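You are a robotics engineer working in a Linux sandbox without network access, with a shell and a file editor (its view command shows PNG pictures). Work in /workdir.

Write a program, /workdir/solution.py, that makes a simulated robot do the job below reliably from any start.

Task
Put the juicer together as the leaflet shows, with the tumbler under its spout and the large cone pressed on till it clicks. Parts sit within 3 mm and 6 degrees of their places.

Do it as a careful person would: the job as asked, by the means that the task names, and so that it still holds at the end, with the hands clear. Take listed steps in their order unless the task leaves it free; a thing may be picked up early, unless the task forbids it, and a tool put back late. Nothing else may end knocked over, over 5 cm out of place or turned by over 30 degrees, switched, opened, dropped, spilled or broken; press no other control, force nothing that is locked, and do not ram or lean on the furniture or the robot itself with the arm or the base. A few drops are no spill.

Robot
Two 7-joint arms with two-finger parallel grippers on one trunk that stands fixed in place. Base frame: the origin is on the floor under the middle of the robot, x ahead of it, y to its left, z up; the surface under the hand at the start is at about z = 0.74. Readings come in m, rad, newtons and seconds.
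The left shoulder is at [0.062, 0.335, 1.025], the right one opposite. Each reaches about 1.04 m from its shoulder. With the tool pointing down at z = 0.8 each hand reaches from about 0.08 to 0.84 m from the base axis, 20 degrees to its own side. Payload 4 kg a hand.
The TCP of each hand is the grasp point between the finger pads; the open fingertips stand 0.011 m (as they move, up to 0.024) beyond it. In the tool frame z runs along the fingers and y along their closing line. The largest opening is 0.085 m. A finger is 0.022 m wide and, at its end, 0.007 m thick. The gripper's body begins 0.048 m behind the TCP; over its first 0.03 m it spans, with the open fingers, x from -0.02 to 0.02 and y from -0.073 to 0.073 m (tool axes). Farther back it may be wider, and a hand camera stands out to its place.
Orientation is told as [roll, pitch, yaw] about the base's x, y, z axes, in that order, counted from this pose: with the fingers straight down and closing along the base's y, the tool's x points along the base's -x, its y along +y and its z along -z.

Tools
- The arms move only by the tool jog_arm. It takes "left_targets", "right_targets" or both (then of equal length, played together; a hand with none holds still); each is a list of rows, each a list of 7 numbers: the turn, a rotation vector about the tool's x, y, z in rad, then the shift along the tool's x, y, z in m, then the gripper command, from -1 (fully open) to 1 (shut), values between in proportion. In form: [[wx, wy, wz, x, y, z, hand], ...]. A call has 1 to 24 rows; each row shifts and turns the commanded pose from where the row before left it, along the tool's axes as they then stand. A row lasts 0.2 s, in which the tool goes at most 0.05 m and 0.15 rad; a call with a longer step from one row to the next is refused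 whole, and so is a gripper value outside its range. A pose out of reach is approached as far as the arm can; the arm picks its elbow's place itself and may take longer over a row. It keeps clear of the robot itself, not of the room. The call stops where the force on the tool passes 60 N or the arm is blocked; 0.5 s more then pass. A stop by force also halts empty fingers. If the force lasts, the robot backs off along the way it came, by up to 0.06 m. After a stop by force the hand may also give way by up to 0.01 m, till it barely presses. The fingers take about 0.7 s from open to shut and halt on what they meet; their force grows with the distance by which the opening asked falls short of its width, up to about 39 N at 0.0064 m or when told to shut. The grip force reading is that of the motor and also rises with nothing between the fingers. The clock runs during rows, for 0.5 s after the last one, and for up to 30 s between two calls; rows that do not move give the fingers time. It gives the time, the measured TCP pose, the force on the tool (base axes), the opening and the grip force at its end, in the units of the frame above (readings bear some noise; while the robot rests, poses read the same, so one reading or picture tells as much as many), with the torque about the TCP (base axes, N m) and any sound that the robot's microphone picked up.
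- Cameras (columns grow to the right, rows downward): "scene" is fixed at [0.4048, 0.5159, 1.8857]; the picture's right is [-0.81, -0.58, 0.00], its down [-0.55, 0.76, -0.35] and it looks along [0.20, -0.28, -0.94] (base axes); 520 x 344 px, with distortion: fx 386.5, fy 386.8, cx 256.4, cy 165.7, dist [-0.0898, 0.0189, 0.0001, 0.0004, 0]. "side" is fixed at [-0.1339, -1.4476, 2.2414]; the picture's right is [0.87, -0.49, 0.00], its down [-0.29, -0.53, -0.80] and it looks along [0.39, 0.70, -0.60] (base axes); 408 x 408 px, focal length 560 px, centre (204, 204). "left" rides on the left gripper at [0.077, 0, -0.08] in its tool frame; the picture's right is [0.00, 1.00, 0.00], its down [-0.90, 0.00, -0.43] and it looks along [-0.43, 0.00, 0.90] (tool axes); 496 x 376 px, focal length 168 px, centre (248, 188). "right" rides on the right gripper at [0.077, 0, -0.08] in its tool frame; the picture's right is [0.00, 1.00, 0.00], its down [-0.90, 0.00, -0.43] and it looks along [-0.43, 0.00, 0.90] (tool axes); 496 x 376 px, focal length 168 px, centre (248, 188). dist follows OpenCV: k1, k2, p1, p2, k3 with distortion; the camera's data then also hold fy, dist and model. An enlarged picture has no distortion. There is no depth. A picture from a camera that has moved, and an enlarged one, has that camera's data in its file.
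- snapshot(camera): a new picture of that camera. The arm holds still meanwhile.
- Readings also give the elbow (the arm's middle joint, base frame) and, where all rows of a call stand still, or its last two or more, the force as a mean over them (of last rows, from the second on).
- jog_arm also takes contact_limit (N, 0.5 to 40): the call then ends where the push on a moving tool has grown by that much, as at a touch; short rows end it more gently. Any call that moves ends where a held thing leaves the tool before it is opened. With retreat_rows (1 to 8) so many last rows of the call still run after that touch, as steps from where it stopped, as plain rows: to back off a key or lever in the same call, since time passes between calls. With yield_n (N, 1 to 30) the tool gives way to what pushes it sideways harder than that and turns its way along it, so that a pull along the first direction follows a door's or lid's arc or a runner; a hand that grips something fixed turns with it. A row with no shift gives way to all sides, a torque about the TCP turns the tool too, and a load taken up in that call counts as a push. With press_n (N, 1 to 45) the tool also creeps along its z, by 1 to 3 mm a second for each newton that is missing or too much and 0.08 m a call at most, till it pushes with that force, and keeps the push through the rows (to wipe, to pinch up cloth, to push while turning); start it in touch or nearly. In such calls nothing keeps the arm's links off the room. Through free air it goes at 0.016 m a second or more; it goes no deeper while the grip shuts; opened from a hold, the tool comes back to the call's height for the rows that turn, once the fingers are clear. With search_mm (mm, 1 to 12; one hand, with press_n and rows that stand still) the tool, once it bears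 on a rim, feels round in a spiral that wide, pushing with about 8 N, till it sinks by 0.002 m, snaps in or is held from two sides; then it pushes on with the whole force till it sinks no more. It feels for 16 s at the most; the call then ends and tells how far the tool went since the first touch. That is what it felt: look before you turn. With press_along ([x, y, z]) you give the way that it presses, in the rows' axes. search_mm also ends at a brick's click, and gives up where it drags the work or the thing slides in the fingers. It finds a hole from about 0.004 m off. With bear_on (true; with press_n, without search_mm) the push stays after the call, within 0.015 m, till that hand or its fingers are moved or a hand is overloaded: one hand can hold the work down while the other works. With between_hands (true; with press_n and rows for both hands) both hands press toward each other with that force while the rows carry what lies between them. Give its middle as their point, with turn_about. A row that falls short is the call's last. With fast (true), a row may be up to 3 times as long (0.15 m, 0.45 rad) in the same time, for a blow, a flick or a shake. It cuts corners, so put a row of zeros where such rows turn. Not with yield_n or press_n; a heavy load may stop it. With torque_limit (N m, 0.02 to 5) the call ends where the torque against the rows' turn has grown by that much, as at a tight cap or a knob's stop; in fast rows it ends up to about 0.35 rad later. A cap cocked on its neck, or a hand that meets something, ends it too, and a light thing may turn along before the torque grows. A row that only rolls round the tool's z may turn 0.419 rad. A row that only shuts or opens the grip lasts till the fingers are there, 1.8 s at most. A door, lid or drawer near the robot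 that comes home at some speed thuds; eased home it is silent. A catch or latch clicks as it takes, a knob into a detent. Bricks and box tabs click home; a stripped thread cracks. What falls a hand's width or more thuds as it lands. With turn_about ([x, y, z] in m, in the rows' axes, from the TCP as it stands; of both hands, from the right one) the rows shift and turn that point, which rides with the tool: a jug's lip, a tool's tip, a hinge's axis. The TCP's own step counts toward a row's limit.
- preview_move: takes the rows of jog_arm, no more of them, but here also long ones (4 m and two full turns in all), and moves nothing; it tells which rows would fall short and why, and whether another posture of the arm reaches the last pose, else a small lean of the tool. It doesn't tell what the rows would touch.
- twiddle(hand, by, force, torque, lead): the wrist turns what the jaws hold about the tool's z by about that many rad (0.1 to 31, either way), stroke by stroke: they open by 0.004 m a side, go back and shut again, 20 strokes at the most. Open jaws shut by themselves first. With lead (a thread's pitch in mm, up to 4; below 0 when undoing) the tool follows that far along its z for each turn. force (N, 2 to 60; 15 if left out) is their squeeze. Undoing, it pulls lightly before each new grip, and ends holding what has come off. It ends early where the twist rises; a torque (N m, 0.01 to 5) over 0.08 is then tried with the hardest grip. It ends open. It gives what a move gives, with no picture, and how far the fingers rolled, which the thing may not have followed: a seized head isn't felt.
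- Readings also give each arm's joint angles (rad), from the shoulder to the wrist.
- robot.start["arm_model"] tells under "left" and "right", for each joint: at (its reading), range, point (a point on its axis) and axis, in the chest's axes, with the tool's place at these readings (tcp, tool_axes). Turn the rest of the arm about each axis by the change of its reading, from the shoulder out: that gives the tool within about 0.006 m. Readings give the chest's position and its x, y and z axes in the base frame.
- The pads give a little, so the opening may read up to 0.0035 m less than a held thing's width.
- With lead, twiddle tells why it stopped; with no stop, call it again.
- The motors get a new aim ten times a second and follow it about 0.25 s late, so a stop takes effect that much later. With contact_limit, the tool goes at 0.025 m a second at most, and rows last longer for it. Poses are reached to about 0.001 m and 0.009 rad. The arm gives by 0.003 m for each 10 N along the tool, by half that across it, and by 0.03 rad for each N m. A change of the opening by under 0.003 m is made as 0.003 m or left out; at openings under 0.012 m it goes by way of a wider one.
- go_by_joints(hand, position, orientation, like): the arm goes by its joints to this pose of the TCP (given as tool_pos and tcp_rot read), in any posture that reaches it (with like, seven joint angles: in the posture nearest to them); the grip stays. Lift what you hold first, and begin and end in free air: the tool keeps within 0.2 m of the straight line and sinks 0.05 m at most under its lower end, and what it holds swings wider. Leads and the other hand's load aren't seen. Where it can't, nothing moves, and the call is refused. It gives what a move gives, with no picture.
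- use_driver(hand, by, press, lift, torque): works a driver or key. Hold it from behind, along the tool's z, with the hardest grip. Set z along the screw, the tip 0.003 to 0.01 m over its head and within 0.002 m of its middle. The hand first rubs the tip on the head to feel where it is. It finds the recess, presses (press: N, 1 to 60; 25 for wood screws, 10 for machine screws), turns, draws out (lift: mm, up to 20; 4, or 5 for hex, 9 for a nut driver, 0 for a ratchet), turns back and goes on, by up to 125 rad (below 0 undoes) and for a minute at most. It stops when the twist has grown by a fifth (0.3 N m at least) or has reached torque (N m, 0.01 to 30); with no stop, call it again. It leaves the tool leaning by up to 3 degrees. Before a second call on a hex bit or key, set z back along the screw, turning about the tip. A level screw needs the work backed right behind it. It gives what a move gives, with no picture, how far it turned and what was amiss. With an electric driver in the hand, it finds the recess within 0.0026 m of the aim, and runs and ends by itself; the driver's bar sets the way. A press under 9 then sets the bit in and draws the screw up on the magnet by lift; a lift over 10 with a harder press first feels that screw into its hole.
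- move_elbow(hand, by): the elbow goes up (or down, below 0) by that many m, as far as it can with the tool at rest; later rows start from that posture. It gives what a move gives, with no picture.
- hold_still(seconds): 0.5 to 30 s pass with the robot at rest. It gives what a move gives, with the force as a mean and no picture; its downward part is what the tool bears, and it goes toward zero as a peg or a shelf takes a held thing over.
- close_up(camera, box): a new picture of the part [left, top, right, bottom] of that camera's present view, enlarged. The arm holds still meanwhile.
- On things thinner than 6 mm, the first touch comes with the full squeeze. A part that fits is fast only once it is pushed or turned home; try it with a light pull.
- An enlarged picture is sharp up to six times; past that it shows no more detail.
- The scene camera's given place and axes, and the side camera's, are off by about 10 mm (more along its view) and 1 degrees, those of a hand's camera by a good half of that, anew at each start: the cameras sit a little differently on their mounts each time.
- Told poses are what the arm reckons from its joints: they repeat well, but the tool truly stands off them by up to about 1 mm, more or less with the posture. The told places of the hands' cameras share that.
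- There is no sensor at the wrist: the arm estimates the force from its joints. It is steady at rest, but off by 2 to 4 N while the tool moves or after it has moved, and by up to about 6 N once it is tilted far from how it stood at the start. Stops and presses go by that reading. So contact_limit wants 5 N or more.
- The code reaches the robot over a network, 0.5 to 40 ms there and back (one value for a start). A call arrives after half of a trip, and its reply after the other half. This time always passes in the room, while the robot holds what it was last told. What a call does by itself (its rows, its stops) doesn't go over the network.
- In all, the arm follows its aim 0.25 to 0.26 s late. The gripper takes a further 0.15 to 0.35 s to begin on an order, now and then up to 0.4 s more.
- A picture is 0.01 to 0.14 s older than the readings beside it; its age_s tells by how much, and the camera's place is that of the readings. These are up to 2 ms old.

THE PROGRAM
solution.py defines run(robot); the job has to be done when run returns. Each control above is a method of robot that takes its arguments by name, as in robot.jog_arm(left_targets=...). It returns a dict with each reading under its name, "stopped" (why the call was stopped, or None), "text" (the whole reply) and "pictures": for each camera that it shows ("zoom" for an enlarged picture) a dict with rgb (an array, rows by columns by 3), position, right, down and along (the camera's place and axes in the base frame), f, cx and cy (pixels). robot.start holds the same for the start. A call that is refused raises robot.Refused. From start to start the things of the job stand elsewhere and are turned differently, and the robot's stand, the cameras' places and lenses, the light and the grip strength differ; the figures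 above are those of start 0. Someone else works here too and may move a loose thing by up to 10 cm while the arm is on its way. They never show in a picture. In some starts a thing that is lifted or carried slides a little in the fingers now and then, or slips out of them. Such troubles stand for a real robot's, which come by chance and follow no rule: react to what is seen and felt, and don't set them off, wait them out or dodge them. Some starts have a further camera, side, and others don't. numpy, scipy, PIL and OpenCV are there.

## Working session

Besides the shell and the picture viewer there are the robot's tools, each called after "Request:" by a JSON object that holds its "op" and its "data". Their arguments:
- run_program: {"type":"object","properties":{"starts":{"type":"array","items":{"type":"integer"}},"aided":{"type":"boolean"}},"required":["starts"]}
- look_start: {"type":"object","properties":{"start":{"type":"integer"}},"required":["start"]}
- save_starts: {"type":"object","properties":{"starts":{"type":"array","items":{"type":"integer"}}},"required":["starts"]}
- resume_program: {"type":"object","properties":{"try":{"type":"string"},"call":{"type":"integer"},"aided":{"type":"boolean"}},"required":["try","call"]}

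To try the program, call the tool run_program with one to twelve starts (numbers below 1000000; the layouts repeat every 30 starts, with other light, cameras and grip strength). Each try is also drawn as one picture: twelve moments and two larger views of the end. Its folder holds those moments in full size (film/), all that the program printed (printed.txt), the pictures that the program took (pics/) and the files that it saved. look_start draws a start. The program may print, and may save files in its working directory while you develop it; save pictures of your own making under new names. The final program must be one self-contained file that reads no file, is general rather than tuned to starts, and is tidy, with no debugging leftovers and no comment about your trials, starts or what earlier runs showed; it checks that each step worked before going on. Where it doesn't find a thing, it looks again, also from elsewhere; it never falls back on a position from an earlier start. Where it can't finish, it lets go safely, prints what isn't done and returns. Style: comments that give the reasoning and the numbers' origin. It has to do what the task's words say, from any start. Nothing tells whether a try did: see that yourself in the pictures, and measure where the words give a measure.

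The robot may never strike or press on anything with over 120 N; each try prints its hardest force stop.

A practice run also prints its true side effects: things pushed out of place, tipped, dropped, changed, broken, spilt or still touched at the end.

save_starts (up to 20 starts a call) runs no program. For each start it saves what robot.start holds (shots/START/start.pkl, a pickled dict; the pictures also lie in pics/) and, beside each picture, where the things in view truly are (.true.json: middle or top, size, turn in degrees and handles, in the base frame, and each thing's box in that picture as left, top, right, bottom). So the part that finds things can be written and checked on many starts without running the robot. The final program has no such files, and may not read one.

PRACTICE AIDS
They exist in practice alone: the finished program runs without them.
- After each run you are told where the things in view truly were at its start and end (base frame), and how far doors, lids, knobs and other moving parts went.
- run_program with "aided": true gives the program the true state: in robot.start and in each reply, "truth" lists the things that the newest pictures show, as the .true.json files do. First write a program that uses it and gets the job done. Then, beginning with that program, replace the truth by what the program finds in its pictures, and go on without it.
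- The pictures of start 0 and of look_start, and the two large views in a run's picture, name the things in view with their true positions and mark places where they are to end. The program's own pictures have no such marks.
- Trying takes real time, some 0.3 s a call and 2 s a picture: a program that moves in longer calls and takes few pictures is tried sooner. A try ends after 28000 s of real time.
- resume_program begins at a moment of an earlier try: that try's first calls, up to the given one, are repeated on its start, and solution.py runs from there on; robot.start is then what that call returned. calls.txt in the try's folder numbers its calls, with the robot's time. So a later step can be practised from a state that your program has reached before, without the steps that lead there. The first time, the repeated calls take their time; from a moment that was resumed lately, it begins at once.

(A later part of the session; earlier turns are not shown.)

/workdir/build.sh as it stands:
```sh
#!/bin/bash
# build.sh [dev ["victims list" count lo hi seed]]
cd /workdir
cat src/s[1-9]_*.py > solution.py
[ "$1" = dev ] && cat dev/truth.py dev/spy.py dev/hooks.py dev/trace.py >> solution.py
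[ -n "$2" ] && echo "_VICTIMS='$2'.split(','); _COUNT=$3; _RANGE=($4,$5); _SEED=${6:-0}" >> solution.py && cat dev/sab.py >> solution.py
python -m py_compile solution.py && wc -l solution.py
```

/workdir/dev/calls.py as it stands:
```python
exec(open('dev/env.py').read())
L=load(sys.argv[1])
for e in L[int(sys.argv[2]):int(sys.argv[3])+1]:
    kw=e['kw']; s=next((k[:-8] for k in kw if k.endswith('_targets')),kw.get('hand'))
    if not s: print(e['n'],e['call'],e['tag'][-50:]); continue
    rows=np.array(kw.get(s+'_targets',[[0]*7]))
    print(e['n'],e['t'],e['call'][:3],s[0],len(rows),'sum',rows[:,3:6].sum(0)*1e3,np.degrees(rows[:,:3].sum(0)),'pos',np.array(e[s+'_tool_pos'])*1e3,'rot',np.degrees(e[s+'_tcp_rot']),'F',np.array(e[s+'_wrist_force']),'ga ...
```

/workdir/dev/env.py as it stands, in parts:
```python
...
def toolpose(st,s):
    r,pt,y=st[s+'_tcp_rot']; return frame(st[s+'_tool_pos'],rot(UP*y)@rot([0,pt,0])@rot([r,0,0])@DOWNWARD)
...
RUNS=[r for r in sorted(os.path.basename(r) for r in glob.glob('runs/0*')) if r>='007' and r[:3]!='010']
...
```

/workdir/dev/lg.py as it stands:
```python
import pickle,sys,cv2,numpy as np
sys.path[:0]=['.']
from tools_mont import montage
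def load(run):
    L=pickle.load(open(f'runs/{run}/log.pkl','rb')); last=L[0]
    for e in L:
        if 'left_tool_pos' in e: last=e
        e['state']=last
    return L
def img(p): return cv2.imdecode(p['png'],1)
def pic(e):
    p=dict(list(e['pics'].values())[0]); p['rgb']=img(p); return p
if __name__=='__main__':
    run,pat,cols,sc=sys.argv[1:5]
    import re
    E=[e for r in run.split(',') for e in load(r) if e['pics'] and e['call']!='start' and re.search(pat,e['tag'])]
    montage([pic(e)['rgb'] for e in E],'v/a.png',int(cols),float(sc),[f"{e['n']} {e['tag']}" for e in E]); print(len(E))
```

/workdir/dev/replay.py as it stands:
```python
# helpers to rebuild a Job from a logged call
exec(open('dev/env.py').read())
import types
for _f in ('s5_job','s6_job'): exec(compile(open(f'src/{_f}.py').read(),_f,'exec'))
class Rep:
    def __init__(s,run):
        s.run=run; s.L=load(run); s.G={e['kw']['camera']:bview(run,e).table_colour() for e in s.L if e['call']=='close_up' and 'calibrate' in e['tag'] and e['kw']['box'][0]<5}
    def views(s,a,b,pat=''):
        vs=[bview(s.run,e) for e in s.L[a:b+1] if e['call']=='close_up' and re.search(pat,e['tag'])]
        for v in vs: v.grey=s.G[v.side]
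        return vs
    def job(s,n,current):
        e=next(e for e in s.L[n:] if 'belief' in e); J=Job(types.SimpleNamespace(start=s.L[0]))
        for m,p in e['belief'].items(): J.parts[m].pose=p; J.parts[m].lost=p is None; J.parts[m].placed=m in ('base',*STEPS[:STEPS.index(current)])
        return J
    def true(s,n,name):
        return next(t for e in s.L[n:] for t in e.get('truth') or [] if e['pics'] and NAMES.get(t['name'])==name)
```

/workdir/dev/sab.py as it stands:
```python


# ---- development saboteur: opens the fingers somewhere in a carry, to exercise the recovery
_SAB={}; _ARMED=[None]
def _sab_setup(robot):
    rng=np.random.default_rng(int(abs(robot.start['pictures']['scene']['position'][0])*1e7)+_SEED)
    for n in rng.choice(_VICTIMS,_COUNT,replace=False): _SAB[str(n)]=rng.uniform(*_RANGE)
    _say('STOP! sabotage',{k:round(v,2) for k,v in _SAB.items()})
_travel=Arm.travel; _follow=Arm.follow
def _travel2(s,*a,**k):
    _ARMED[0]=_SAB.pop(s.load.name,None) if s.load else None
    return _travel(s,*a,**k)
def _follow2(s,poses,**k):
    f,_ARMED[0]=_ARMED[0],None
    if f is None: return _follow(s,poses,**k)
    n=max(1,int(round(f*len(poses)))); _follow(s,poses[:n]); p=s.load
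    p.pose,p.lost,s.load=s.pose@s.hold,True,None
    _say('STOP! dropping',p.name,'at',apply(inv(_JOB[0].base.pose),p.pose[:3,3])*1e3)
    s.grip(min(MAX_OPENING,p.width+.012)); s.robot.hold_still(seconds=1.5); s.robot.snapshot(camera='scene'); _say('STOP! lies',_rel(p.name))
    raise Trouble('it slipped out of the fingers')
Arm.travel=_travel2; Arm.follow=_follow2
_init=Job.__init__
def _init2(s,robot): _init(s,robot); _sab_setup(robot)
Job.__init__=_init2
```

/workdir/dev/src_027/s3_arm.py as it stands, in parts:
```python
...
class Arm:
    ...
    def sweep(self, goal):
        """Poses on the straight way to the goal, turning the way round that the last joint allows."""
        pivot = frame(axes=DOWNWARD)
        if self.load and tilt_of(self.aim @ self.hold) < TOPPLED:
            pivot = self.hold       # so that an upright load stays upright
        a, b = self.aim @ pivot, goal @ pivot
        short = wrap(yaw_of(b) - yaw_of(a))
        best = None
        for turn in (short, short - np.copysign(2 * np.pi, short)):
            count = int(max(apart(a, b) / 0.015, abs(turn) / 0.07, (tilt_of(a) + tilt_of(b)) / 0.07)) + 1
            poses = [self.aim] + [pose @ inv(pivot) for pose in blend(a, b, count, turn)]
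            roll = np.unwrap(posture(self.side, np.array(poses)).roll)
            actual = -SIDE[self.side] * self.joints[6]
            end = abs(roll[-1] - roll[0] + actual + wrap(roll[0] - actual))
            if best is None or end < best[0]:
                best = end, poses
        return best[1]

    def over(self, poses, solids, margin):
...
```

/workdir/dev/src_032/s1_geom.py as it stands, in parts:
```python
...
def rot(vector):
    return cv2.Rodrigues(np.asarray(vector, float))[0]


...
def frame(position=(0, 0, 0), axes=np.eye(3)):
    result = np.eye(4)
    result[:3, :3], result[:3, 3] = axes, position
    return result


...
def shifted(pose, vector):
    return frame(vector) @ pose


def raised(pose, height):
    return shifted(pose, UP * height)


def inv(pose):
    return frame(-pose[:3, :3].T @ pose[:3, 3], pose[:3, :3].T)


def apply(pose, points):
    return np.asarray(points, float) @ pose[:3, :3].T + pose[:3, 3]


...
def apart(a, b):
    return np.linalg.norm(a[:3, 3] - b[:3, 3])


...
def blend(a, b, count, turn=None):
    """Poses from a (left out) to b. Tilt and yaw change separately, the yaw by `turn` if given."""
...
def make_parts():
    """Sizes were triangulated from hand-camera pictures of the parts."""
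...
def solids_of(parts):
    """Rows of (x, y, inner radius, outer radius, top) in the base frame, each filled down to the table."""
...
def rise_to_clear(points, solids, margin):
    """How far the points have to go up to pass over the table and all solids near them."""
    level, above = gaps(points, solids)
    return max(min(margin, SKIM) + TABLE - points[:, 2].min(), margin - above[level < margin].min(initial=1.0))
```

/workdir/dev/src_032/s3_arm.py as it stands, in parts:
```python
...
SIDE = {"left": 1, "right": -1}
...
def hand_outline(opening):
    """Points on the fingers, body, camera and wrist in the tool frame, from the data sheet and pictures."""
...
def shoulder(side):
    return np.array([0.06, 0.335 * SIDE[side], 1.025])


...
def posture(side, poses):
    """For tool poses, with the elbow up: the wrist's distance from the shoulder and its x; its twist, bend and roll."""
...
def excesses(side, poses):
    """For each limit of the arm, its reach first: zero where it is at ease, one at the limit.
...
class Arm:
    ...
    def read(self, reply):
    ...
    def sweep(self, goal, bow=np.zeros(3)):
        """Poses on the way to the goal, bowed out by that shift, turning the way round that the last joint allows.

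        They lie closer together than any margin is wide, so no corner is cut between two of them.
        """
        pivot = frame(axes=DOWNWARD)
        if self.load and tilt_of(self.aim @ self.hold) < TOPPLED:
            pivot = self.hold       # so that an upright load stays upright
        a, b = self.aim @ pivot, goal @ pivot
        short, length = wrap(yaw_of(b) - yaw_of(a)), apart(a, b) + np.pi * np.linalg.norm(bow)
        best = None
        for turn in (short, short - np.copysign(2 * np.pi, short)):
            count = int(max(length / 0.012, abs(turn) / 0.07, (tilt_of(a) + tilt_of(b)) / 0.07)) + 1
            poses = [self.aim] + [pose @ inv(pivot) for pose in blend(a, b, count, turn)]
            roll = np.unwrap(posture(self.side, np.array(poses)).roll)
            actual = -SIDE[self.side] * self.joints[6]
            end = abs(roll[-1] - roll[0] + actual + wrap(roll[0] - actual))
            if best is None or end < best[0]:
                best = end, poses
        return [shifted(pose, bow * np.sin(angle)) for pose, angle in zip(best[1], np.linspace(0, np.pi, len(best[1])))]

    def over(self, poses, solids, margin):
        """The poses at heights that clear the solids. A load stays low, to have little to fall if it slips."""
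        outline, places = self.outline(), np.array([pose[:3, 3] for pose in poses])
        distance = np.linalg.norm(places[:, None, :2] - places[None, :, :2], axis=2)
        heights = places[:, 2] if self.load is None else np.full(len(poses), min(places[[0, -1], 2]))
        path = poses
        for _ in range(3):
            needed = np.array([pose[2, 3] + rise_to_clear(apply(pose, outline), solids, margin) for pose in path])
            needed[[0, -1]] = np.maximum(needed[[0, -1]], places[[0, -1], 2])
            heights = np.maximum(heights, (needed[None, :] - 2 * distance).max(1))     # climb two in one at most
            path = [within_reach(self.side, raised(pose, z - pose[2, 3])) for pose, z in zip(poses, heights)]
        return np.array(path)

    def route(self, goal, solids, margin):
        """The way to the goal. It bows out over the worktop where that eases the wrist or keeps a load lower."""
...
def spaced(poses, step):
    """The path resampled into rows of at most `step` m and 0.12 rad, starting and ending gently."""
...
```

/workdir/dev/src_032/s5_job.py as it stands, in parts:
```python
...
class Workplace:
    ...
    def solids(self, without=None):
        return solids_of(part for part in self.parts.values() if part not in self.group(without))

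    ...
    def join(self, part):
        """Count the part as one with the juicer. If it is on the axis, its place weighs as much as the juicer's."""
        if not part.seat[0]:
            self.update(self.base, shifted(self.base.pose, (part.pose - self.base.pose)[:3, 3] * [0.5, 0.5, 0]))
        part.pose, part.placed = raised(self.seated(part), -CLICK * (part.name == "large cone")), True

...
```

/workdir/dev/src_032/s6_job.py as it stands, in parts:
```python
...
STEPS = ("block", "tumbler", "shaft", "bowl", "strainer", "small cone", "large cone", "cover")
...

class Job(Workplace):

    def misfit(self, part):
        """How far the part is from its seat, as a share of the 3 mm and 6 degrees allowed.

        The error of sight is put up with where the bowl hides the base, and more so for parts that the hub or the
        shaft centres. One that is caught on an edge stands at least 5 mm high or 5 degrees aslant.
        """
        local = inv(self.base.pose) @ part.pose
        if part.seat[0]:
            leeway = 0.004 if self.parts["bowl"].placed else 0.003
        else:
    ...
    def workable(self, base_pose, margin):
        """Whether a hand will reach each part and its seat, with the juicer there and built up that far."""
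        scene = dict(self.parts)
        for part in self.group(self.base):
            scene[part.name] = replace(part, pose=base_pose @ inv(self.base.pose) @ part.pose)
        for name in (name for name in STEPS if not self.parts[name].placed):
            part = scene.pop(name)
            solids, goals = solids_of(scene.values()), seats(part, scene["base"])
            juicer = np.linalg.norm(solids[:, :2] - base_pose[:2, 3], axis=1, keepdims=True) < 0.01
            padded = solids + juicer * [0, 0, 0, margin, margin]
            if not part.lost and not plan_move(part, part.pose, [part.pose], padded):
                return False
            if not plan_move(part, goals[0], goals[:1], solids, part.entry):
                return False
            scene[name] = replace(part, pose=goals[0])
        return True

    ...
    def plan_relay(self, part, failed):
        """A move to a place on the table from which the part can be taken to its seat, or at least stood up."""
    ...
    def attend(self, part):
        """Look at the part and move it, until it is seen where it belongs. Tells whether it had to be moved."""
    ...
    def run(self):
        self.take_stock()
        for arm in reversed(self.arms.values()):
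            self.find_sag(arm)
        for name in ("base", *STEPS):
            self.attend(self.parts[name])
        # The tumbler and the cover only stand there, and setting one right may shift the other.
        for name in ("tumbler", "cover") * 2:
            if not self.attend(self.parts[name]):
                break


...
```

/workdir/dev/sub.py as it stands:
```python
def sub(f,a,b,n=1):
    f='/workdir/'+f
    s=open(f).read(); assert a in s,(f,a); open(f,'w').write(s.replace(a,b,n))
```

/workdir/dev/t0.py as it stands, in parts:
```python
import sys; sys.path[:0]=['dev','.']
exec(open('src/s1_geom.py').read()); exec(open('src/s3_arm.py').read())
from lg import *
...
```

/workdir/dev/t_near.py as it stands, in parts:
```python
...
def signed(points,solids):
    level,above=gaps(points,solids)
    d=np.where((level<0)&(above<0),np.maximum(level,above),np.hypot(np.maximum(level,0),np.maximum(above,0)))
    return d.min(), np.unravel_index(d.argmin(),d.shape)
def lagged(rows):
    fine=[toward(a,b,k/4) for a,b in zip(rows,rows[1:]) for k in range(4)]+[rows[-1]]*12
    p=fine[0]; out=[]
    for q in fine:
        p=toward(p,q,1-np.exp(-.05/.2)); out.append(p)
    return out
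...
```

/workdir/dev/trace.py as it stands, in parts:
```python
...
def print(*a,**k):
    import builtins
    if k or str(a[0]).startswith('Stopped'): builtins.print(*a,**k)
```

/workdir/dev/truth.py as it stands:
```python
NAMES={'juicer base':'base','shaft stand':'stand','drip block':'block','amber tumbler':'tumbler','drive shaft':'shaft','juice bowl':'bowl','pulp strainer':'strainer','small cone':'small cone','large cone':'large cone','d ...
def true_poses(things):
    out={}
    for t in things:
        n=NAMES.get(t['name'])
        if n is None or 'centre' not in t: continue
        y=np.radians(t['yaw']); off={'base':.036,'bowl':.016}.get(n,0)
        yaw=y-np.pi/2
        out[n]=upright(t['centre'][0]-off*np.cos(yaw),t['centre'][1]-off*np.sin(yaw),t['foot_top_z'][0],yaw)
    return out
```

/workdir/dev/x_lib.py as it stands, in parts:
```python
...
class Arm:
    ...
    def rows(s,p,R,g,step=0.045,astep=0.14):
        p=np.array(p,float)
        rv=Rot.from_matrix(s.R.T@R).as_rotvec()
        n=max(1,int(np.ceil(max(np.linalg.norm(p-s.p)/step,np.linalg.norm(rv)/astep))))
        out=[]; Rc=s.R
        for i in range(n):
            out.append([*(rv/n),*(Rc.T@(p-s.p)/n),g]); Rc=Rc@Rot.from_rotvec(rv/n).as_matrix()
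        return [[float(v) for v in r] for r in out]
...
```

```bash
cd /workdir && ./build.sh && cat > dev/t_moved.py <<'EOF'
exec(open('dev/env.py').read())
for run in [r for r in RUNS if r>=sys.argv[1] and os.path.exists(f'runs/{r}/log.pkl')]:
    L=load(run); prev=None; out=[]
    for e in L:
        t=next((t for t in e.get('truth') or [] if NAMES.get(t['name'])=='base'),None) if e['pics'] else None
        if not t: continue
        T=true_poses([t])['base']
        if prev is not None and apart(T,prev)>.015: out.append(f"{e['n']} t{e['state']['t']:.0f} {e['tag'][:34]} {prev[:2,3]*1e3}->{T[:2,3]*1e3}")
        prev=T
    if out: print(run,' | '.join(out),flush=True)
EOF
python dev/t_moved.py 021; grep -c plan_room runs/0[23]*/trace.txt | grep -v ':0'
```

```text
1745 solution.py
021_start37 55 t136 /attend:base/examine:base/confirm: [671.0  12.6]->[642.0  12.3]
021_start38 37 t100 /attend:block/examine:block/confir [719.0 140.3]->[743.9  54.5]
021_start39 228 t569 /attend:shaft/examine:base/confirm [645.0 108.7]->[586.0 195.7]
022_start67 53 t130 /attend:base/examine:base/confirm: [671.0  13.6]->[633.0  15.6]
023_start62 46 t124 /attend:block/take:block/measure:b [706.9  71.9]->[786.9  81.5]
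023_start64 265 t509 /attend:strainer/examine:base/look [658.0  -5.9]->[638.6 -44.0]
023_start65 176 t320 /attend:bowl/examine:base/look_rou [715.9  95.7]->[752.8 116.3]
023_start68 352 t601 /attend:large cone/examine:base/lo [718.0 140.3]->[715.9 171.5]
023_start69 37 t106 /attend:block/examine:block/confir [645.0 108.7]->[567.0 103.4] | 260 t534 /attend:bowl/examine:base/look_rou [567.0 103.4]->[586.7 151.4]
023_start70 343 t631 /attend:large cone/examine:base/lo [675.9 118.5]->[651.0 160.7]
023_start74 326 t580 /attend:small cone/examine:base/lo [707.9 151.5]->[761.5 150.3]
024_start64 210 t374 /attend:strainer/examine:base/look [658.0  -5.9]->[641.6 -37.0]
024_start68 316 t518 /attend:large cone/examine:base/lo [719.0 140.3]->[715.9 172.1]
024_start70 577 t1154 /attend:large cone/examine:base/lo [675.9 118.5]->[651.0 161.7]
024_start72 237 t653 /attend:block/check_hold:block [503.0 112.3]->[567.1 107.9] | 398 t921 /attend:bowl/examine:base/look_rou [567.1 107.9]->[534.1  88.9]
024_start90 325 t615 /attend:large cone/examine:base/lo [540.0 226.3]->[505.0 182.1]
024_start91 440 t741 /attend:large cone/examine:base/lo [713.0 -91.6]->[768.8 -87.8]
025_start101 37 t102 /attend:block/examine:block/confir [684.0  90.6]->[632.6  24.4]
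025_start97 54 t131 /attend:base/examine:base/confirm: [671.0  12.6]->[635.0  16.6]
026_start121 36 t97 /attend:block/examine:block/confir [713.0 -91.6]->[ 675.0 -175.3]
027_start127 59 t134 /attend:base/examine:base/confirm: [671.0  12.6]->[632.0  13.6]
028_start150 297 t489 /attend:large cone/seat:large cone [540.0 226.3]->[514.4 269.8]
029_start157 58 t138 /attend:base/examine:base/confirm: [671.0  12.6]->[633.0  13.3]
030_start167 43 t107 /attend:block/examine:block/confir [ 684.5 -124.1]->[ 640.4 -209.2]
030_start187 60 t134 /attend:base/examine:base/confirm: [671.0  13.6]->[633.0  14.3]
031_start192 43 t111 /attend:block/examine:block/confir [503.0 112.3]->[462.6  50.8]
031_start194 44 t116 /attend:block/examine:block/confir [707.9 151.5]->[677.7  99.6]
031_start198 43 t111 /attend:block/examine:block/confir [718.0  67.6]->[684.9 134.5]
033_start54 43 t109 /attend:block/examine:block/confir [734.0  49.7]->[803.9  16.5]
033_start56 51 t119 /attend:base/take:base/measure:bas [721.1 168.9]->[706.6 239.0]
runs/021_start37/trace.txt:1
runs/021_start39/trace.txt:1
runs/021_start46/trace.txt:3
runs/021_start49/trace.txt:5
runs/022_start67/trace.txt:1
runs/024_start72/trace.txt:1
runs/025_start97/trace.txt:1
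runs/027_start127/trace.txt:1
runs/029_start157/trace.txt:1
runs/030_start187/trace.txt:1
runs/033_start56/trace.txt:1
```

```bash
cd /workdir && cat > dev/clk3.py <<'EOF'
exec(open('dev/env.py').read())
R=[]
for run in [r for r in RUNS if r>=sys.argv[1] and os.path.exists(f'runs/{r}/log.pkl')]:
    L=load(run); E=[e for e in L if 'click' in e['tag'] and e['call']=='jog_arm']
    if not E: continue
    E=[e for i,e in enumerate(E) if e['n']-E[0]['n']<=i+3]
    try: k=next(i for i,e in enumerate(E) if 'contact_limit' in e['kw'])
    except StopIteration: continue
    s=next(x for x in E[k]['kw'] if 'targ' in x)[:-8]
    f0=E[k-1][s+'_wrist_force'][2]; T=toolpose(E[k],s)
    P=[]
    for i,e in enumerate(E[k+1:]):
        if e.get('heard') or e['stopped'] or len(e['kw'].get(s+'_targets',[]))!=1: break
        P.append((3*(i+1)-(T[2,3]-e[s+'_tool_pos'][2])*1e3,e[s+'_wrist_force'][2]-f0))
    if len(P)<5: continue
    P=np.array(P); a,b=np.polyfit(P[:,0],P[:,1],1)
    R.append((np.hypot(*(T[:2,3]-shoulder(s)[:2])),np.degrees(np.arccos(-T[2,2])),a,a*33+b,P[-1,0],P[-1,1],int(run.split('start')[1])%30))
R=np.array(sorted(R))
for lo in np.arange(.42,.84,.02):
    m=(R[:,0]>=lo)&(R[:,0]<lo+.02)
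    if m.any(): print(f'{lo:.2f} n{m.sum()} lean {R[m,1].mean():.0f} k {R[m,2].mean():.2f} F33 {R[m,3].mean():.0f} min {R[m,3].min():.0f} maxlag {R[m,4].max():.0f} maxF {R[m,5].max():.0f}',sorted(set(R[m,6].astype(int).tolist())))
EOF
python dev/clk3.py 021
```

```text
0.48 n6 lean 0 k 1.54 F33 52 min 48 maxlag 20 maxF 35 [0, 12]
0.58 n2 lean 0 k 1.36 F33 46 min 45 maxlag 26 maxF 36 [17, 20]
0.60 n1 lean 5 k 1.24 F33 43 min 43 maxlag 23 maxF 30 [10]
0.62 n3 lean 5 k 1.17 F33 40 min 39 maxlag 17 maxF 21 [1, 9]
0.64 n26 lean 10 k 1.15 F33 40 min 35 maxlag 29 maxF 33 [7, 10, 11, 13, 15, 17, 18, 26, 27]
0.66 n13 lean 10 k 1.09 F33 38 min 37 maxlag 26 maxF 29 [3, 14, 16, 29]
0.68 n26 lean 13 k 1.05 F33 37 min 32 maxlag 31 maxF 34 [1, 2, 4, 5, 8, 16, 23, 26, 28]
0.70 n6 lean 15 k 1.02 F33 35 min 34 maxlag 23 maxF 25 [2, 18, 25]
0.72 n11 lean 19 k 0.92 F33 34 min 32 maxlag 32 maxF 32 [5, 6, 14, 19]
0.74 n2 lean 20 k 0.95 F33 35 min 33 maxlag 26 maxF 30 [1, 22]
0.80 n1 lean 30 k 0.76 F33 28 min 28 maxlag 32 maxF 29 [24]
```

```bash
cd /workdir && grep -n -B14 -A12 "TROUBLE" runs/033_start58/trace.txt | cut -c1-170 | head -80
```

```text
20-  39  107.5  attend ======== base
21-  39  107.5    examine base
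22-  41  109.1      fit confirm1 base 0.84 tilt 0.0/0 err [-0.6  0.3  0.0] yaw -0.3 moved [-0.2  0.0  0.0]
23-  41  109.1  attend ======== block
24-  41  109.1    examine block
25-  45  120.7      fit confirm1 block 0.77 tilt 0.0/0 err [-0.9  1.9  0.0] yaw 0.1 moved [-0.1  0.4  0.0]
26-  45  120.7    misfit 96.48 
27-  45  120.7    plan_relay right cost 5.5 lean 45 goal [500.0 290.0 740.0] tilt 0
28-  45  120.7    take right lean 45/45
29-  49  132.8      fit measure1 block 0.82 tilt 0.0/0 err [-0.4  1.1  0.0] yaw 0.1 moved [ 0.5 -0.8  0.0]
30-  56  138.3      fit measure1 block 0.82 tilt 0.0/0 err [-0.8  1.1  0.0] yaw 0.1 moved [-0.4 -0.0  0.0]
31-  57  140.3    take gap 54.0
32-  59  141.2    fit check_hold1 block 0.80 tilt 0.0/0 err [-0.2  1.1  0.3] yaw 0.1 moved [0.1 0.2 0.0]
33-  59  141.2    set_down 
34:  61  150.7      TROUBLE in set_down the right arm did not arrive: it fell short
35-  62  150.7    set_down 
36:  63  152.3      TROUBLE in set_down the right arm did not arrive: it fell short
37-  63  152.3    set_down 
38:  64  153.6      TROUBLE in set_down the right arm did not arrive: it fell short
39-  65  156.3    lower 226.9 F [ 1.9 -2.7  0.6] 
40-  69  160.7    examine base
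41-  70  166.5      unwind right
42-  74  176.1      fit confirm1 base 0.85 tilt 0.0/0 err [-0.9  1.0 -0.0] yaw -0.3 moved [-0.3  0.7  0.0]
43-  74  176.1    examine block
44-  76  180.8      fit confirm1 block 0.76 tilt 0.9/0 err [0.2 0.4 0.6] yaw -0.1 moved [0.4 0.1 0.0]
45-  78  183.7      fit confirm2 block 0.79 tilt 0.9/0 err [-0.1  0.0  0.6] yaw 0.0 moved [ 0.1 -0.3  0.0]
46-  78  183.7    misfit 52.01 
47-  78  183.7    examine base
48-  82  197.0      fit confirm1 base 0.85 tilt 0.0/0 err [-0.4  0.2 -0.0] yaw -0.3 moved [ 0.5 -0.8  0.0]
49-  82  197.0    take left lean -5/-5
50-  85  201.2      fit measure1 block 0.81 tilt 0.0/0 err [0.4 0.1 0.0] yaw 0.0 moved [0.5 0.1 0.0]
```

```bash
cd /workdir && python dev/calls.py 033_start58 57 66 j | cut -c1-260; cat > dev/t_58.py <<'EOF'
exec(open('dev/replay.py').read())
R=Rep('033_start58'); e=R.L[59]; J=R.job(59,'block'); arm=J.arms['right']; arm.read(e['state']); arm.aim=arm.pose
part=J.parts['block']; arm.load=part; arm.hold=inv(arm.pose)@part.pose; arm.opening=0
P=[arm.pose]
for f in R.L[60:62]:
    for r in np.array(f['kw']['right_targets']): P.append(P[-1]@frame(r[3:6],rot(r[:3])))
po=posture('right',np.array(P))
for i in range(0,len(P),4): print(i,P[i][:3,3]*1e3,'twist %.2f bend %.2f roll %.2f'%(po.twist[i],po.bend[i],po.roll[i]))
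J2=R.job(45,'block'); pl=J2.plan_relay(J2.parts['block'],[]); print(pl.cost,pl.side,pl.goal[:3,3]*1e3)
goal=raised(pl.goal,HOVER)@inv(arm.hold)
t=time.time(); path=np.array(arm.route(goal,J.solids(part),HOVER)); po=posture('right',path); print(time.time()-t,arm.joints)
for i in [*range(0,len(path),6),-1]: print(i,path[i][:3,3]*1e3,'twist %.2f bend %.2f roll %.2f'%(po.twist[i],po.bend[i],po.roll[i]))
EOF
python dev/t_58.py
```

```text
57 140.3 jog r 1 sum [0.0 0.0 0.0] [0.0 0.0 0.0] pos [852.7   6.1 768.5] rot [  -0.2   45.2 -122.0] F [ 0.5 -1.0 -0.2] gap 0.054 {}   [ 0.0  1.4 -0.7  0.7  0.1  0.6  1.0]
58 141.2 jog r 2 sum [ 5.7  0.0 -5.7] [0.0 0.0 0.0] pos [853.4   6.8 775.8] rot [  -0.2   45.2 -122.0] F [ 0.3 -1.2 -0.8] gap 0.054 {}   [ 0.0  1.4 -0.7  0.7  0.1  0.6  1.0]
59 close_up /attend:block/check_hold:block
60 147.9 jog r 24 sum [ 150.8 -327.7   13.6] [ 72.8  -0.2 -72.3] pos [488.9  31.1 875.2] rot [ -0.2  45.3 -19.5] F [ 2.3 -2.3 -1.9] gap 0.054 {}   [ 0.2  1.3 -0.9  0.6  0.2  1.8  2.1]
61 150.7 jog r 24 sum [ -63.4 -131.3  -31.0] [ 108.4   -0.5 -107.8] pos [411.7  -3.1 831.5] rot [-0.6 44.7 49.6] F [ 1.2 -2.2 -1.8] gap 0.054 {}   [ 0.7  1.3 -0.5  0.6  0.4  2.0  3.1]
62 close_up /attend:block/back_off:block/glance:block
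63 152.3 jog r 18 sum [ -97.9 -173.2  -28.4] [ 70.6  -0.2 -70.9] pos [416.6   0.3 802.3] rot [-0.5 44.2 56.1] F [ 1.0 -2.2 -1.2] gap 0.054 {}   [ 0.7  1.4 -0.7  0.6  0.7  2.0  3.1]
64 153.6 jog r 23 sum [-132.3 -178.1 -102.9] [ 87.2  -0.1 -87.7] pos [415.2   4.3 792.3] rot [-0.5 44.1 58.4] F [ 1.0 -2.0 -2.9] gap 0.054 {}   [ 0.7  1.4 -0.8  0.6  0.7  2.0  3.1]
65 156.3 jog r 24 sum [-49.7   0.5  51.3] [ 0.0  0.0 -0.0] pos [415.9   4.4 769.2] rot [-0.5 44.3 58.4] F [ 1.9 -2.7  0.6] gap 0.054 {'contact_limit': 8} stopped in row 11 (right hand): the force on the tool changed by as mu  [ 0.7  1.4 -0.7  0.6  0.7  2.0  3.
66 157.4 jog r 1 sum [0.0 0.0 0.0] [0.0 0.0 0.0] pos [415.8   4.4 769.1] rot [-1.0 44.0 58.1] F [ 1.2 -3.1  0.3] gap 0.0616 {}   [ 0.7  1.4 -0.7  0.6  0.7  2.0  3.1]
0 [853.4   6.8 775.8] twist 0.86 bend 0.73 roll 1.33
4 [845.9  11.9 843.0] twist 0.79 bend 0.88 roll 1.27
8 [790.5  22.6 898.9] twist 0.80 bend 1.13 roll 1.42
12 [712.7  35.4 903.2] twist 0.81 bend 1.37 roll 1.65
16 [633.5  42.3 903.2] twist 0.77 bend 1.58 roll 1.86
20 [554.3  40.8 900.3] twist 0.68 bend 1.77 roll 2.08
24 [489.4  31.1 874.2] twist 0.55 bend 1.91 roll 2.34
28 [439.6  14.6 831.3] twist 0.35 bend 1.98 roll 2.66
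32 [414.3  -1.2 831.2] twist 0.10 bend 2.05 roll 3.01
36 [418.5   1.0 831.2] twist -0.17 bend 2.04 roll -2.92
40 [440.9  31.5 824.5] twist -0.40 bend 1.93 roll -2.59
44 [464.4  82.6 837.1] twist -0.58 bend 1.81 roll -2.32
48 [484.1 154.2 851.9] twist -0.71 bend 1.64 roll -2.06
5.683928588630322 right [500.0 290.0 740.0]
0.6556100845336914 [0.042, 1.414, -0.698, 0.653, 0.065, 0.634, 0.976]
0 [853.4   6.8 788.6] twist 0.85 bend 0.74 roll 1.31
6 [846.7  61.5 842.4] twist 0.68 bend 0.55 roll 0.96
12 [839.3 114.7 814.0] twist 0.34 bend 0.38 roll 0.43
18 [830.1 164.8 799.8] twist -0.24 bend 0.43 roll -0.32
24 [799.5 193.5 798.1] twist -0.59 bend 0.56 roll -0.84
30 [759.7 202.9 831.5] twist -0.73 bend 0.77 roll -1.13
36 [718.4 199.0 831.5] twist -0.81 bend 0.94 roll -1.36
42 [676.9 185.7 831.5] twist -0.84 bend 1.11 roll -1.55
48 [635.4 166.6 831.5] twist -0.83 bend 1.28 roll -1.71
54 [593.9 145.0 831.5] twist -0.80 bend 1.43 roll -1.85
60 [552.3 123.5 831.5] twist -0.74 bend 1.56 roll -2.00
66 [510.2 103.3 851.5] twist -0.68 bend 1.71 roll -2.12
72 [469.2  88.3 837.3] twist -0.60 bend 1.81 roll -2.29
78 [429.0  77.9 816.3] twist -0.49 bend 1.87 roll -2.46
84 [389.8  72.5 793.4] twist -0.38 bend 1.92 roll -2.64
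-1 [383.5  72.1 793.4] twist -0.36 bend 1.93 roll -2.67
```

```bash
cd /workdir && python - <<'EOF'
exec(open('dev/sub.py').read())
sub('src/s3_arm.py','''            poses = [self.aim] + [pose @ inv(pivot) for pose in blend(a, b, count, turn)]
            roll =''','''            poses = [shifted(pose @ inv(pivot), bow * np.sin(np.pi * i / count))
                     for i, pose in enumerate([a] + blend(a, b, count, turn))]
            roll =''')
sub('src/s3_arm.py','''        return [shifted(pose, bow * np.sin(angle)) for pose, angle in zip(best[1], np.linspace(0, np.pi, len(best[1])))]
''','''        return best[1]
''')
sub('src/s3_arm.py','''        path = poses
        for _ in range(3):
            needed = np.array([pose[2, 3] + rise_to_clear(apply(pose, outline), solids, margin) for pose in path])
''','''        # The empty hand goes twice as fast and, lagging, cuts corners by a centimetre. So it keeps off more on the way.
        margins = margin + (self.load is None) * np.minimum(0.02, 0.3 * distance[[0, -1]].min(0))
        path = poses
        for _ in range(3):
            needed = np.array([pose[2, 3] + rise_to_clear(apply(pose, outline), solids, margin)
                               for pose, margin in zip(path, margins)])
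''')
EOF
cat > dev/t_near2.py <<'EOF'
__name__='x'; exec(open('dev/t_near.py').read())
NewArm=Arm; exec(open('dev/src_032/s3_arm.py').read()); OldArm=Arm
T=[]
for run in [r for r in RUNS if re.search(sys.argv[1],r) and os.path.exists(f'runs/{r}/log.pkl')]:
    L=load(run); belief=None; last={}
    for i,e in enumerate(L):
        if 'belief' in e: belief=e['belief']
        if e['call']=='jog_arm' and len(e['kw'])==1 and belief and belief['base'] is not None and e['tag'].split('/')[-1].startswith('take') and any('measure' in f['tag'] for f in L[i+1:i+3]):
            s=next(iter(e['kw']))[:-8]; rows=np.array(e['kw'][s+'_targets'])
            if len(rows)>=5 and rows[0,6]<.99 and np.linalg.norm(rows[:,3:6],axis=1).max()>.022:
                parts=make_parts()
                for m,p in belief.items(): parts[m].pose=p
                S=solids_of(parts.values()); O=hand_outline(e[s+'_finger_gap']); goal=toolpose(e,s); row=[]
                for A in (OldArm,NewArm):
                    arm=A(types.SimpleNamespace(start=last[s]),s); arm.opening=arm.gap
                    path=arm.route(goal,S,.012); Q=lagged([arm.aim]+spaced([arm.aim]+path+[goal],.04))
                    row+=[min(signed(apply(p,O),S)[0] for p in Q)*1e3,excesses(s,np.array(path))[1:].max(),np.hypot(*(path[-1]-goal)[:2,3])*1e3]
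                T.append(row)
                if row[3]<12 or row[4]>max(.9,row[1]+.1): print(run[-8:],e['n'],e['tag'][-12:],np.round(row,2).tolist(),'end',round(signed(apply(goal,O),S)[0]*1e3),flush=True)
        for s in SIDE:
            if s+'_tool_pos' in e: last[s]=e
T=np.array(T); print(len(T)); print(np.percentile(T,[0,5,25,50,95,100],axis=0))
EOF
python dev/t_near2.py '^03[013]'
```

```text
start187 371 e:small cone [0.07, 0.0, 0.0, 11.91, 0.0, 0.0] end 20
_start26 187 ake:strainer [4.58, 0.87, 0.0, 6.08, 0.87, 0.0] end 5
263
[[  0.1   0.0   0.0   6.1   0.0   0.0]
 [  3.2   0.0   0.0  22.2   0.0   0.0]
 [ 17.8   0.0   0.0  29.2   0.0   0.0]
 [ 32.2   0.0   0.0  35.1   0.0   0.0]
 [ 42.2   0.2   0.0  42.2   0.2   0.0]
 [443.9   0.9   0.0 443.9   0.9   0.0]]
```

```bash
cd /workdir && python - <<'EOF'
exec(open('dev/sub.py').read())
sub('src/s6_job.py','''

class Job(Workplace):
''','''
# A click takes up to 38 N. An arm stalls once it has yielded by 35 mm, and is the softer the farther it reaches:
# beyond this level distance from its shoulder, it cannot be counted on to press that hard.
FIRM_REACH = 0.76


class Job(Workplace):
''')
sub('src/s6_job.py','''        scene = dict(self.parts)
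''','''        if min(np.hypot(*(base_pose[:3, 3] - shoulder(side))[:2]) for side in SIDE) + margin > FIRM_REACH:
            return False
        scene = dict(self.parts)
''')
sub('src/s6_job.py','''        for name in ("base", *STEPS):
            self.attend(self.parts[name])
''','''        approved = None
        for name in STEPS:
            # If someone moves the base, its place is judged anew, as long as it can still be drawn along by its hub.
            if approved is None or (apart(approved, self.base.pose) > 0.02 and not self.parts["shaft"].placed):
                self.attend(self.base)
                approved = self.base.pose
            self.attend(self.parts[name])
''')
EOF
awk 'length>120{print FILENAME": "FNR}' src/*.py; ./build.sh dev
```

```text
1871 solution.py
```

Request:
{"op": "run_program", "data": {"starts": [26,54,58,56,167,192], "aided": true}}

```text
start 26: the program ran to its end; ended at 528 s after 356 calls; force stops 0; side effects: none; picture: runs/035_start26/film.png
truly, at the start (base frame, m): juicer base middle [0.686, 0.177, 0.8], turned -103.0 degrees; drip block middle [0.527, 0.389, 0.748], turned -151.0 degrees; amber tumbler middle [0.493, 0.103, 0.774], turned -150.0 degrees; drive shaft middle [0.638, -0.028, 0.777], turned -76.0 degrees; juice bowl middle [0.704, 0.438, 0.764], turned -113.0 degrees; pulp strainer middle [0.949, 0.058, 0.76], turned 90.0 degrees; small cone middle [0.479, 0.544, 0.764], turned -97.0 degrees; dust cover middle [0.627, 0.622, 0.78], turned 12.0 degrees; large cone middle [0.767, -0.013, 0.771], turned -4.0 degrees
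truly, at the end (base frame, m): juicer base middle [0.686, 0.177, 0.8], turned -103.0 degrees; drip block middle [0.613, 0.193, 0.762], turned -103.0 degrees; amber tumbler middle [0.614, 0.193, 0.804], turned -133.0 degrees; drive shaft middle [0.721, 0.169, 0.878], turned -43.0 degrees; juice bowl middle [0.705, 0.172, 0.869], turned -103.0 degrees; pulp strainer middle [0.72, 0.168, 0.89], turned 34.0 degrees; small cone middle [0.721, 0.169, 0.9], turned 137.0 degrees; dust cover middle [0.72, 0.168, 0.936], turned -36.0 degrees; large cone middle [0.721, 0.169, 0.907], turned 1.0 degrees

start 54: the program ran to its end; ended at 616 s after 385 calls; force stops 0; side effects: none; picture: runs/035_start54/film.png
truly, at the start (base frame, m): juicer base middle [0.698, 0.051, 0.8], turned -92.0 degrees; drip block middle [0.496, 0.259, 0.748], turned -61.0 degrees; amber tumbler middle [0.444, -0.151, 0.774], turned -178.0 degrees; drive shaft middle [0.565, -0.235, 0.777], turned -93.0 degrees; juice bowl middle [0.686, 0.26, 0.764], turned -113.0 degrees; pulp strainer middle [0.767, -0.161, 0.76], turned 48.0 degrees; small cone middle [0.504, 0.115, 0.764], turned -175.0 degrees; dust cover middle [0.72, 0.504, 0.78], turned 98.0 degrees; large cone middle [0.517, -0.024, 0.771], turned -62.0 degrees; shaft stand middle [0.565, -0.235, 0.749], turned -93.0 degrees
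truly, at the end (base frame, m): juicer base middle [0.698, 0.051, 0.8], turned -92.0 degrees; drip block middle [0.624, 0.053, 0.762], turned -91.0 degrees; amber tumbler middle [0.623, 0.053, 0.804], turned -149.0 degrees; drive shaft middle [0.734, 0.05, 0.878], turned -31.0 degrees; juice bowl middle [0.718, 0.05, 0.869], turned -92.0 degrees; pulp strainer middle [0.733, 0.05, 0.89], turned 62.0 degrees; small cone middle [0.734, 0.05, 0.9], turned 89.0 degrees; dust cover middle [0.733, 0.049, 0.936], turned 36.0 degrees; large cone middle [0.734, 0.05, 0.907], turned -91.0 degrees; shaft stand middle [0.565, -0.235, 0.749], turned -93.0 degrees

start 58: the program ran to its end; ended at 661 s after 421 calls; force stops 0; side effects: none; picture: runs/035_start58/film.png
truly, at the start (base frame, m): juicer base middle [0.641, 0.012, 0.8], turned -77.0 degrees; drip block middle [0.858, 0.012, 0.748], turned 58.0 degrees; amber tumbler middle [0.484, 0.161, 0.774], turned -130.0 degrees; drive shaft middle [0.462, -0.128, 0.777], turned -125.0 degrees; juice bowl middle [0.689, 0.26, 0.764], turned -12.0 degrees; pulp strainer middle [0.657, -0.232, 0.76], turned 102.0 degrees; small cone middle [0.395, 0.225, 0.764], turned -30.0 degrees; dust cover middle [0.694, 0.478, 0.78], turned 3.0 degrees; large cone middle [0.725, -0.385, 0.771], turned 6.0 degrees; shaft stand middle [0.462, -0.128, 0.749], turned -125.0 degrees
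truly, at the end (base frame, m): juicer base middle [0.641, 0.012, 0.8], turned -77.0 degrees; drip block middle [0.569, -0.004, 0.762], turned -78.0 degrees; amber tumbler middle [0.568, -0.004, 0.804], turned -147.0 degrees; drive shaft middle [0.676, 0.02, 0.878], turned -77.0 degrees; juice bowl middle [0.661, 0.016, 0.869], turned -78.0 degrees; pulp strainer middle [0.676, 0.02, 0.89], turned 116.0 degrees; small cone middle [0.676, 0.02, 0.9], turned -78.0 degrees; dust cover middle [0.676, 0.021, 0.936], turned -44.0 degrees; large cone middle [0.676, 0.02, 0.907], turned 42.0 degrees

start 56: the program ran to its end; ended at 535 s after 369 calls; force stops 0; side effects: none; picture: runs/035_start56/film.png
truly, at the start (base frame, m): juicer base middle [0.686, 0.177, 0.8], turned -103.0 degrees; drip block middle [0.528, 0.389, 0.748], turned -151.0 degrees; amber tumbler middle [0.493, 0.103, 0.774], turned -150.0 degrees; drive shaft middle [0.638, -0.028, 0.777], turned -76.0 degrees; juice bowl middle [0.704, 0.437, 0.764], turned -113.0 degrees; pulp strainer middle [0.949, 0.057, 0.76], turned 90.0 degrees; small cone middle [0.48, 0.544, 0.764], turned -97.0 degrees; dust cover middle [0.628, 0.622, 0.78], turned 12.0 degrees; large cone middle [0.767, -0.013, 0.771], turned -4.0 degrees; shaft stand middle [0.638, -0.028, 0.749], turned -76.0 degrees
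truly, at the end (base frame, m): juicer base middle [0.65, 0.194, 0.8], turned -104.0 degrees; drip block middle [0.579, 0.212, 0.762], turned -104.0 degrees; amber tumbler middle [0.579, 0.213, 0.804], turned -134.0 degrees; drive shaft middle [0.685, 0.186, 0.878], turned -45.0 degrees; juice bowl middle [0.67, 0.19, 0.869], turned -104.0 degrees; pulp strainer middle [0.685, 0.186, 0.89], turned 165.0 degrees; small cone middle [0.685, 0.186, 0.9], turned -107.0 degrees; dust cover middle [0.686, 0.185, 0.936], turned -31.0 degrees; large cone middle [0.685, 0.186, 0.907], turned 16.0 degrees

start 167: the program ran to its end; ended at 548 s after 358 calls; force stops 0; side effects: none; picture: runs/035_start167/film.png
truly, at the start (base frame, m): juicer base middle [0.654, -0.105, 0.8], turned -122.0 degrees; drip block middle [0.587, 0.108, 0.748], turned -33.0 degrees; amber tumbler middle [0.456, -0.033, 0.774], turned -121.0 degrees; drive shaft middle [0.51, -0.262, 0.777], turned -122.0 degrees; juice bowl middle [0.766, 0.131, 0.764], turned -121.0 degrees; pulp strainer middle [0.677, -0.419, 0.76], turned -41.0 degrees; small cone middle [0.71, 0.332, 0.764], turned -76.0 degrees; dust cover middle [0.587, 0.355, 0.78], turned 177.0 degrees; large cone middle [0.477, -0.389, 0.771], turned -120.0 degrees; shaft stand middle [0.51, -0.262, 0.749], turned -122.0 degrees
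truly, at the end (base frame, m): juicer base middle [0.654, -0.105, 0.8], turned -122.0 degrees; drip block middle [0.592, -0.065, 0.762], turned -122.0 degrees; amber tumbler middle [0.592, -0.066, 0.804], turned -138.0 degrees; drive shaft middle [0.685, -0.124, 0.878], turned -122.0 degrees; juice bowl middle [0.671, -0.115, 0.869], turned -122.0 degrees; pulp strainer middle [0.684, -0.123, 0.89], turned -13.0 degrees; small cone middle [0.685, -0.124, 0.9], turned 178.0 degrees; dust cover middle [0.684, -0.124, 0.936], turned 55.0 degrees; large cone middle [0.685, -0.124, 0.907], turned -168.0 degrees; shaft stand middle [0.51, -0.262, 0.749], turned -122.0 degrees

start 192: the program ran to its end; ended at 702 s after 333 calls; force stops 0; side effects: none; picture: runs/035_start192/film.png
truly, at the start (base frame, m): juicer base middle [0.469, 0.124, 0.8], turned -109.0 degrees; drip block middle [0.623, 0.391, 0.748], turned 121.0 degrees; amber tumbler middle [0.57, -0.111, 0.774], turned -89.0 degrees; drive shaft middle [0.563, -0.305, 0.777], turned -84.0 degrees; juice bowl middle [0.726, 0.172, 0.764], turned -118.0 degrees; pulp strainer middle [0.721, -0.292, 0.76], turned 145.0 degrees; small cone middle [0.533, 0.365, 0.764], turned -89.0 degrees; dust cover middle [0.766, 0.398, 0.78], turned -81.0 degrees; large cone middle [0.407, -0.349, 0.771], turned -154.0 degrees; shaft stand middle [0.563, -0.305, 0.749], turned -84.0 degrees
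truly, at the end (base frame, m): juicer base middle [0.469, 0.124, 0.8], turned -109.0 degrees; drip block middle [0.399, 0.148, 0.762], turned -109.0 degrees; amber tumbler middle [0.57, -0.111, 0.774], turned -89.0 degrees; drive shaft middle [0.563, -0.305, 0.777], turned -84.0 degrees; juice bowl middle [0.726, 0.172, 0.764], turned -118.0 degrees; pulp strainer middle [0.721, -0.292, 0.76], turned 145.0 degrees; small cone middle [0.533, 0.365, 0.764], turned -89.0 degrees; dust cover middle [0.766, 0.398, 0.78], turned -81.0 degrees; large cone middle [0.407, -0.349, 0.771], turned -154.0 degrees; shaft stand middle [0.563, -0.305, 0.749], turned -84.0 degrees
Stopped: the block could not be put in its place. Not in place: block, tumbler, shaft, bowl, strainer, small cone, large cone, cover
```

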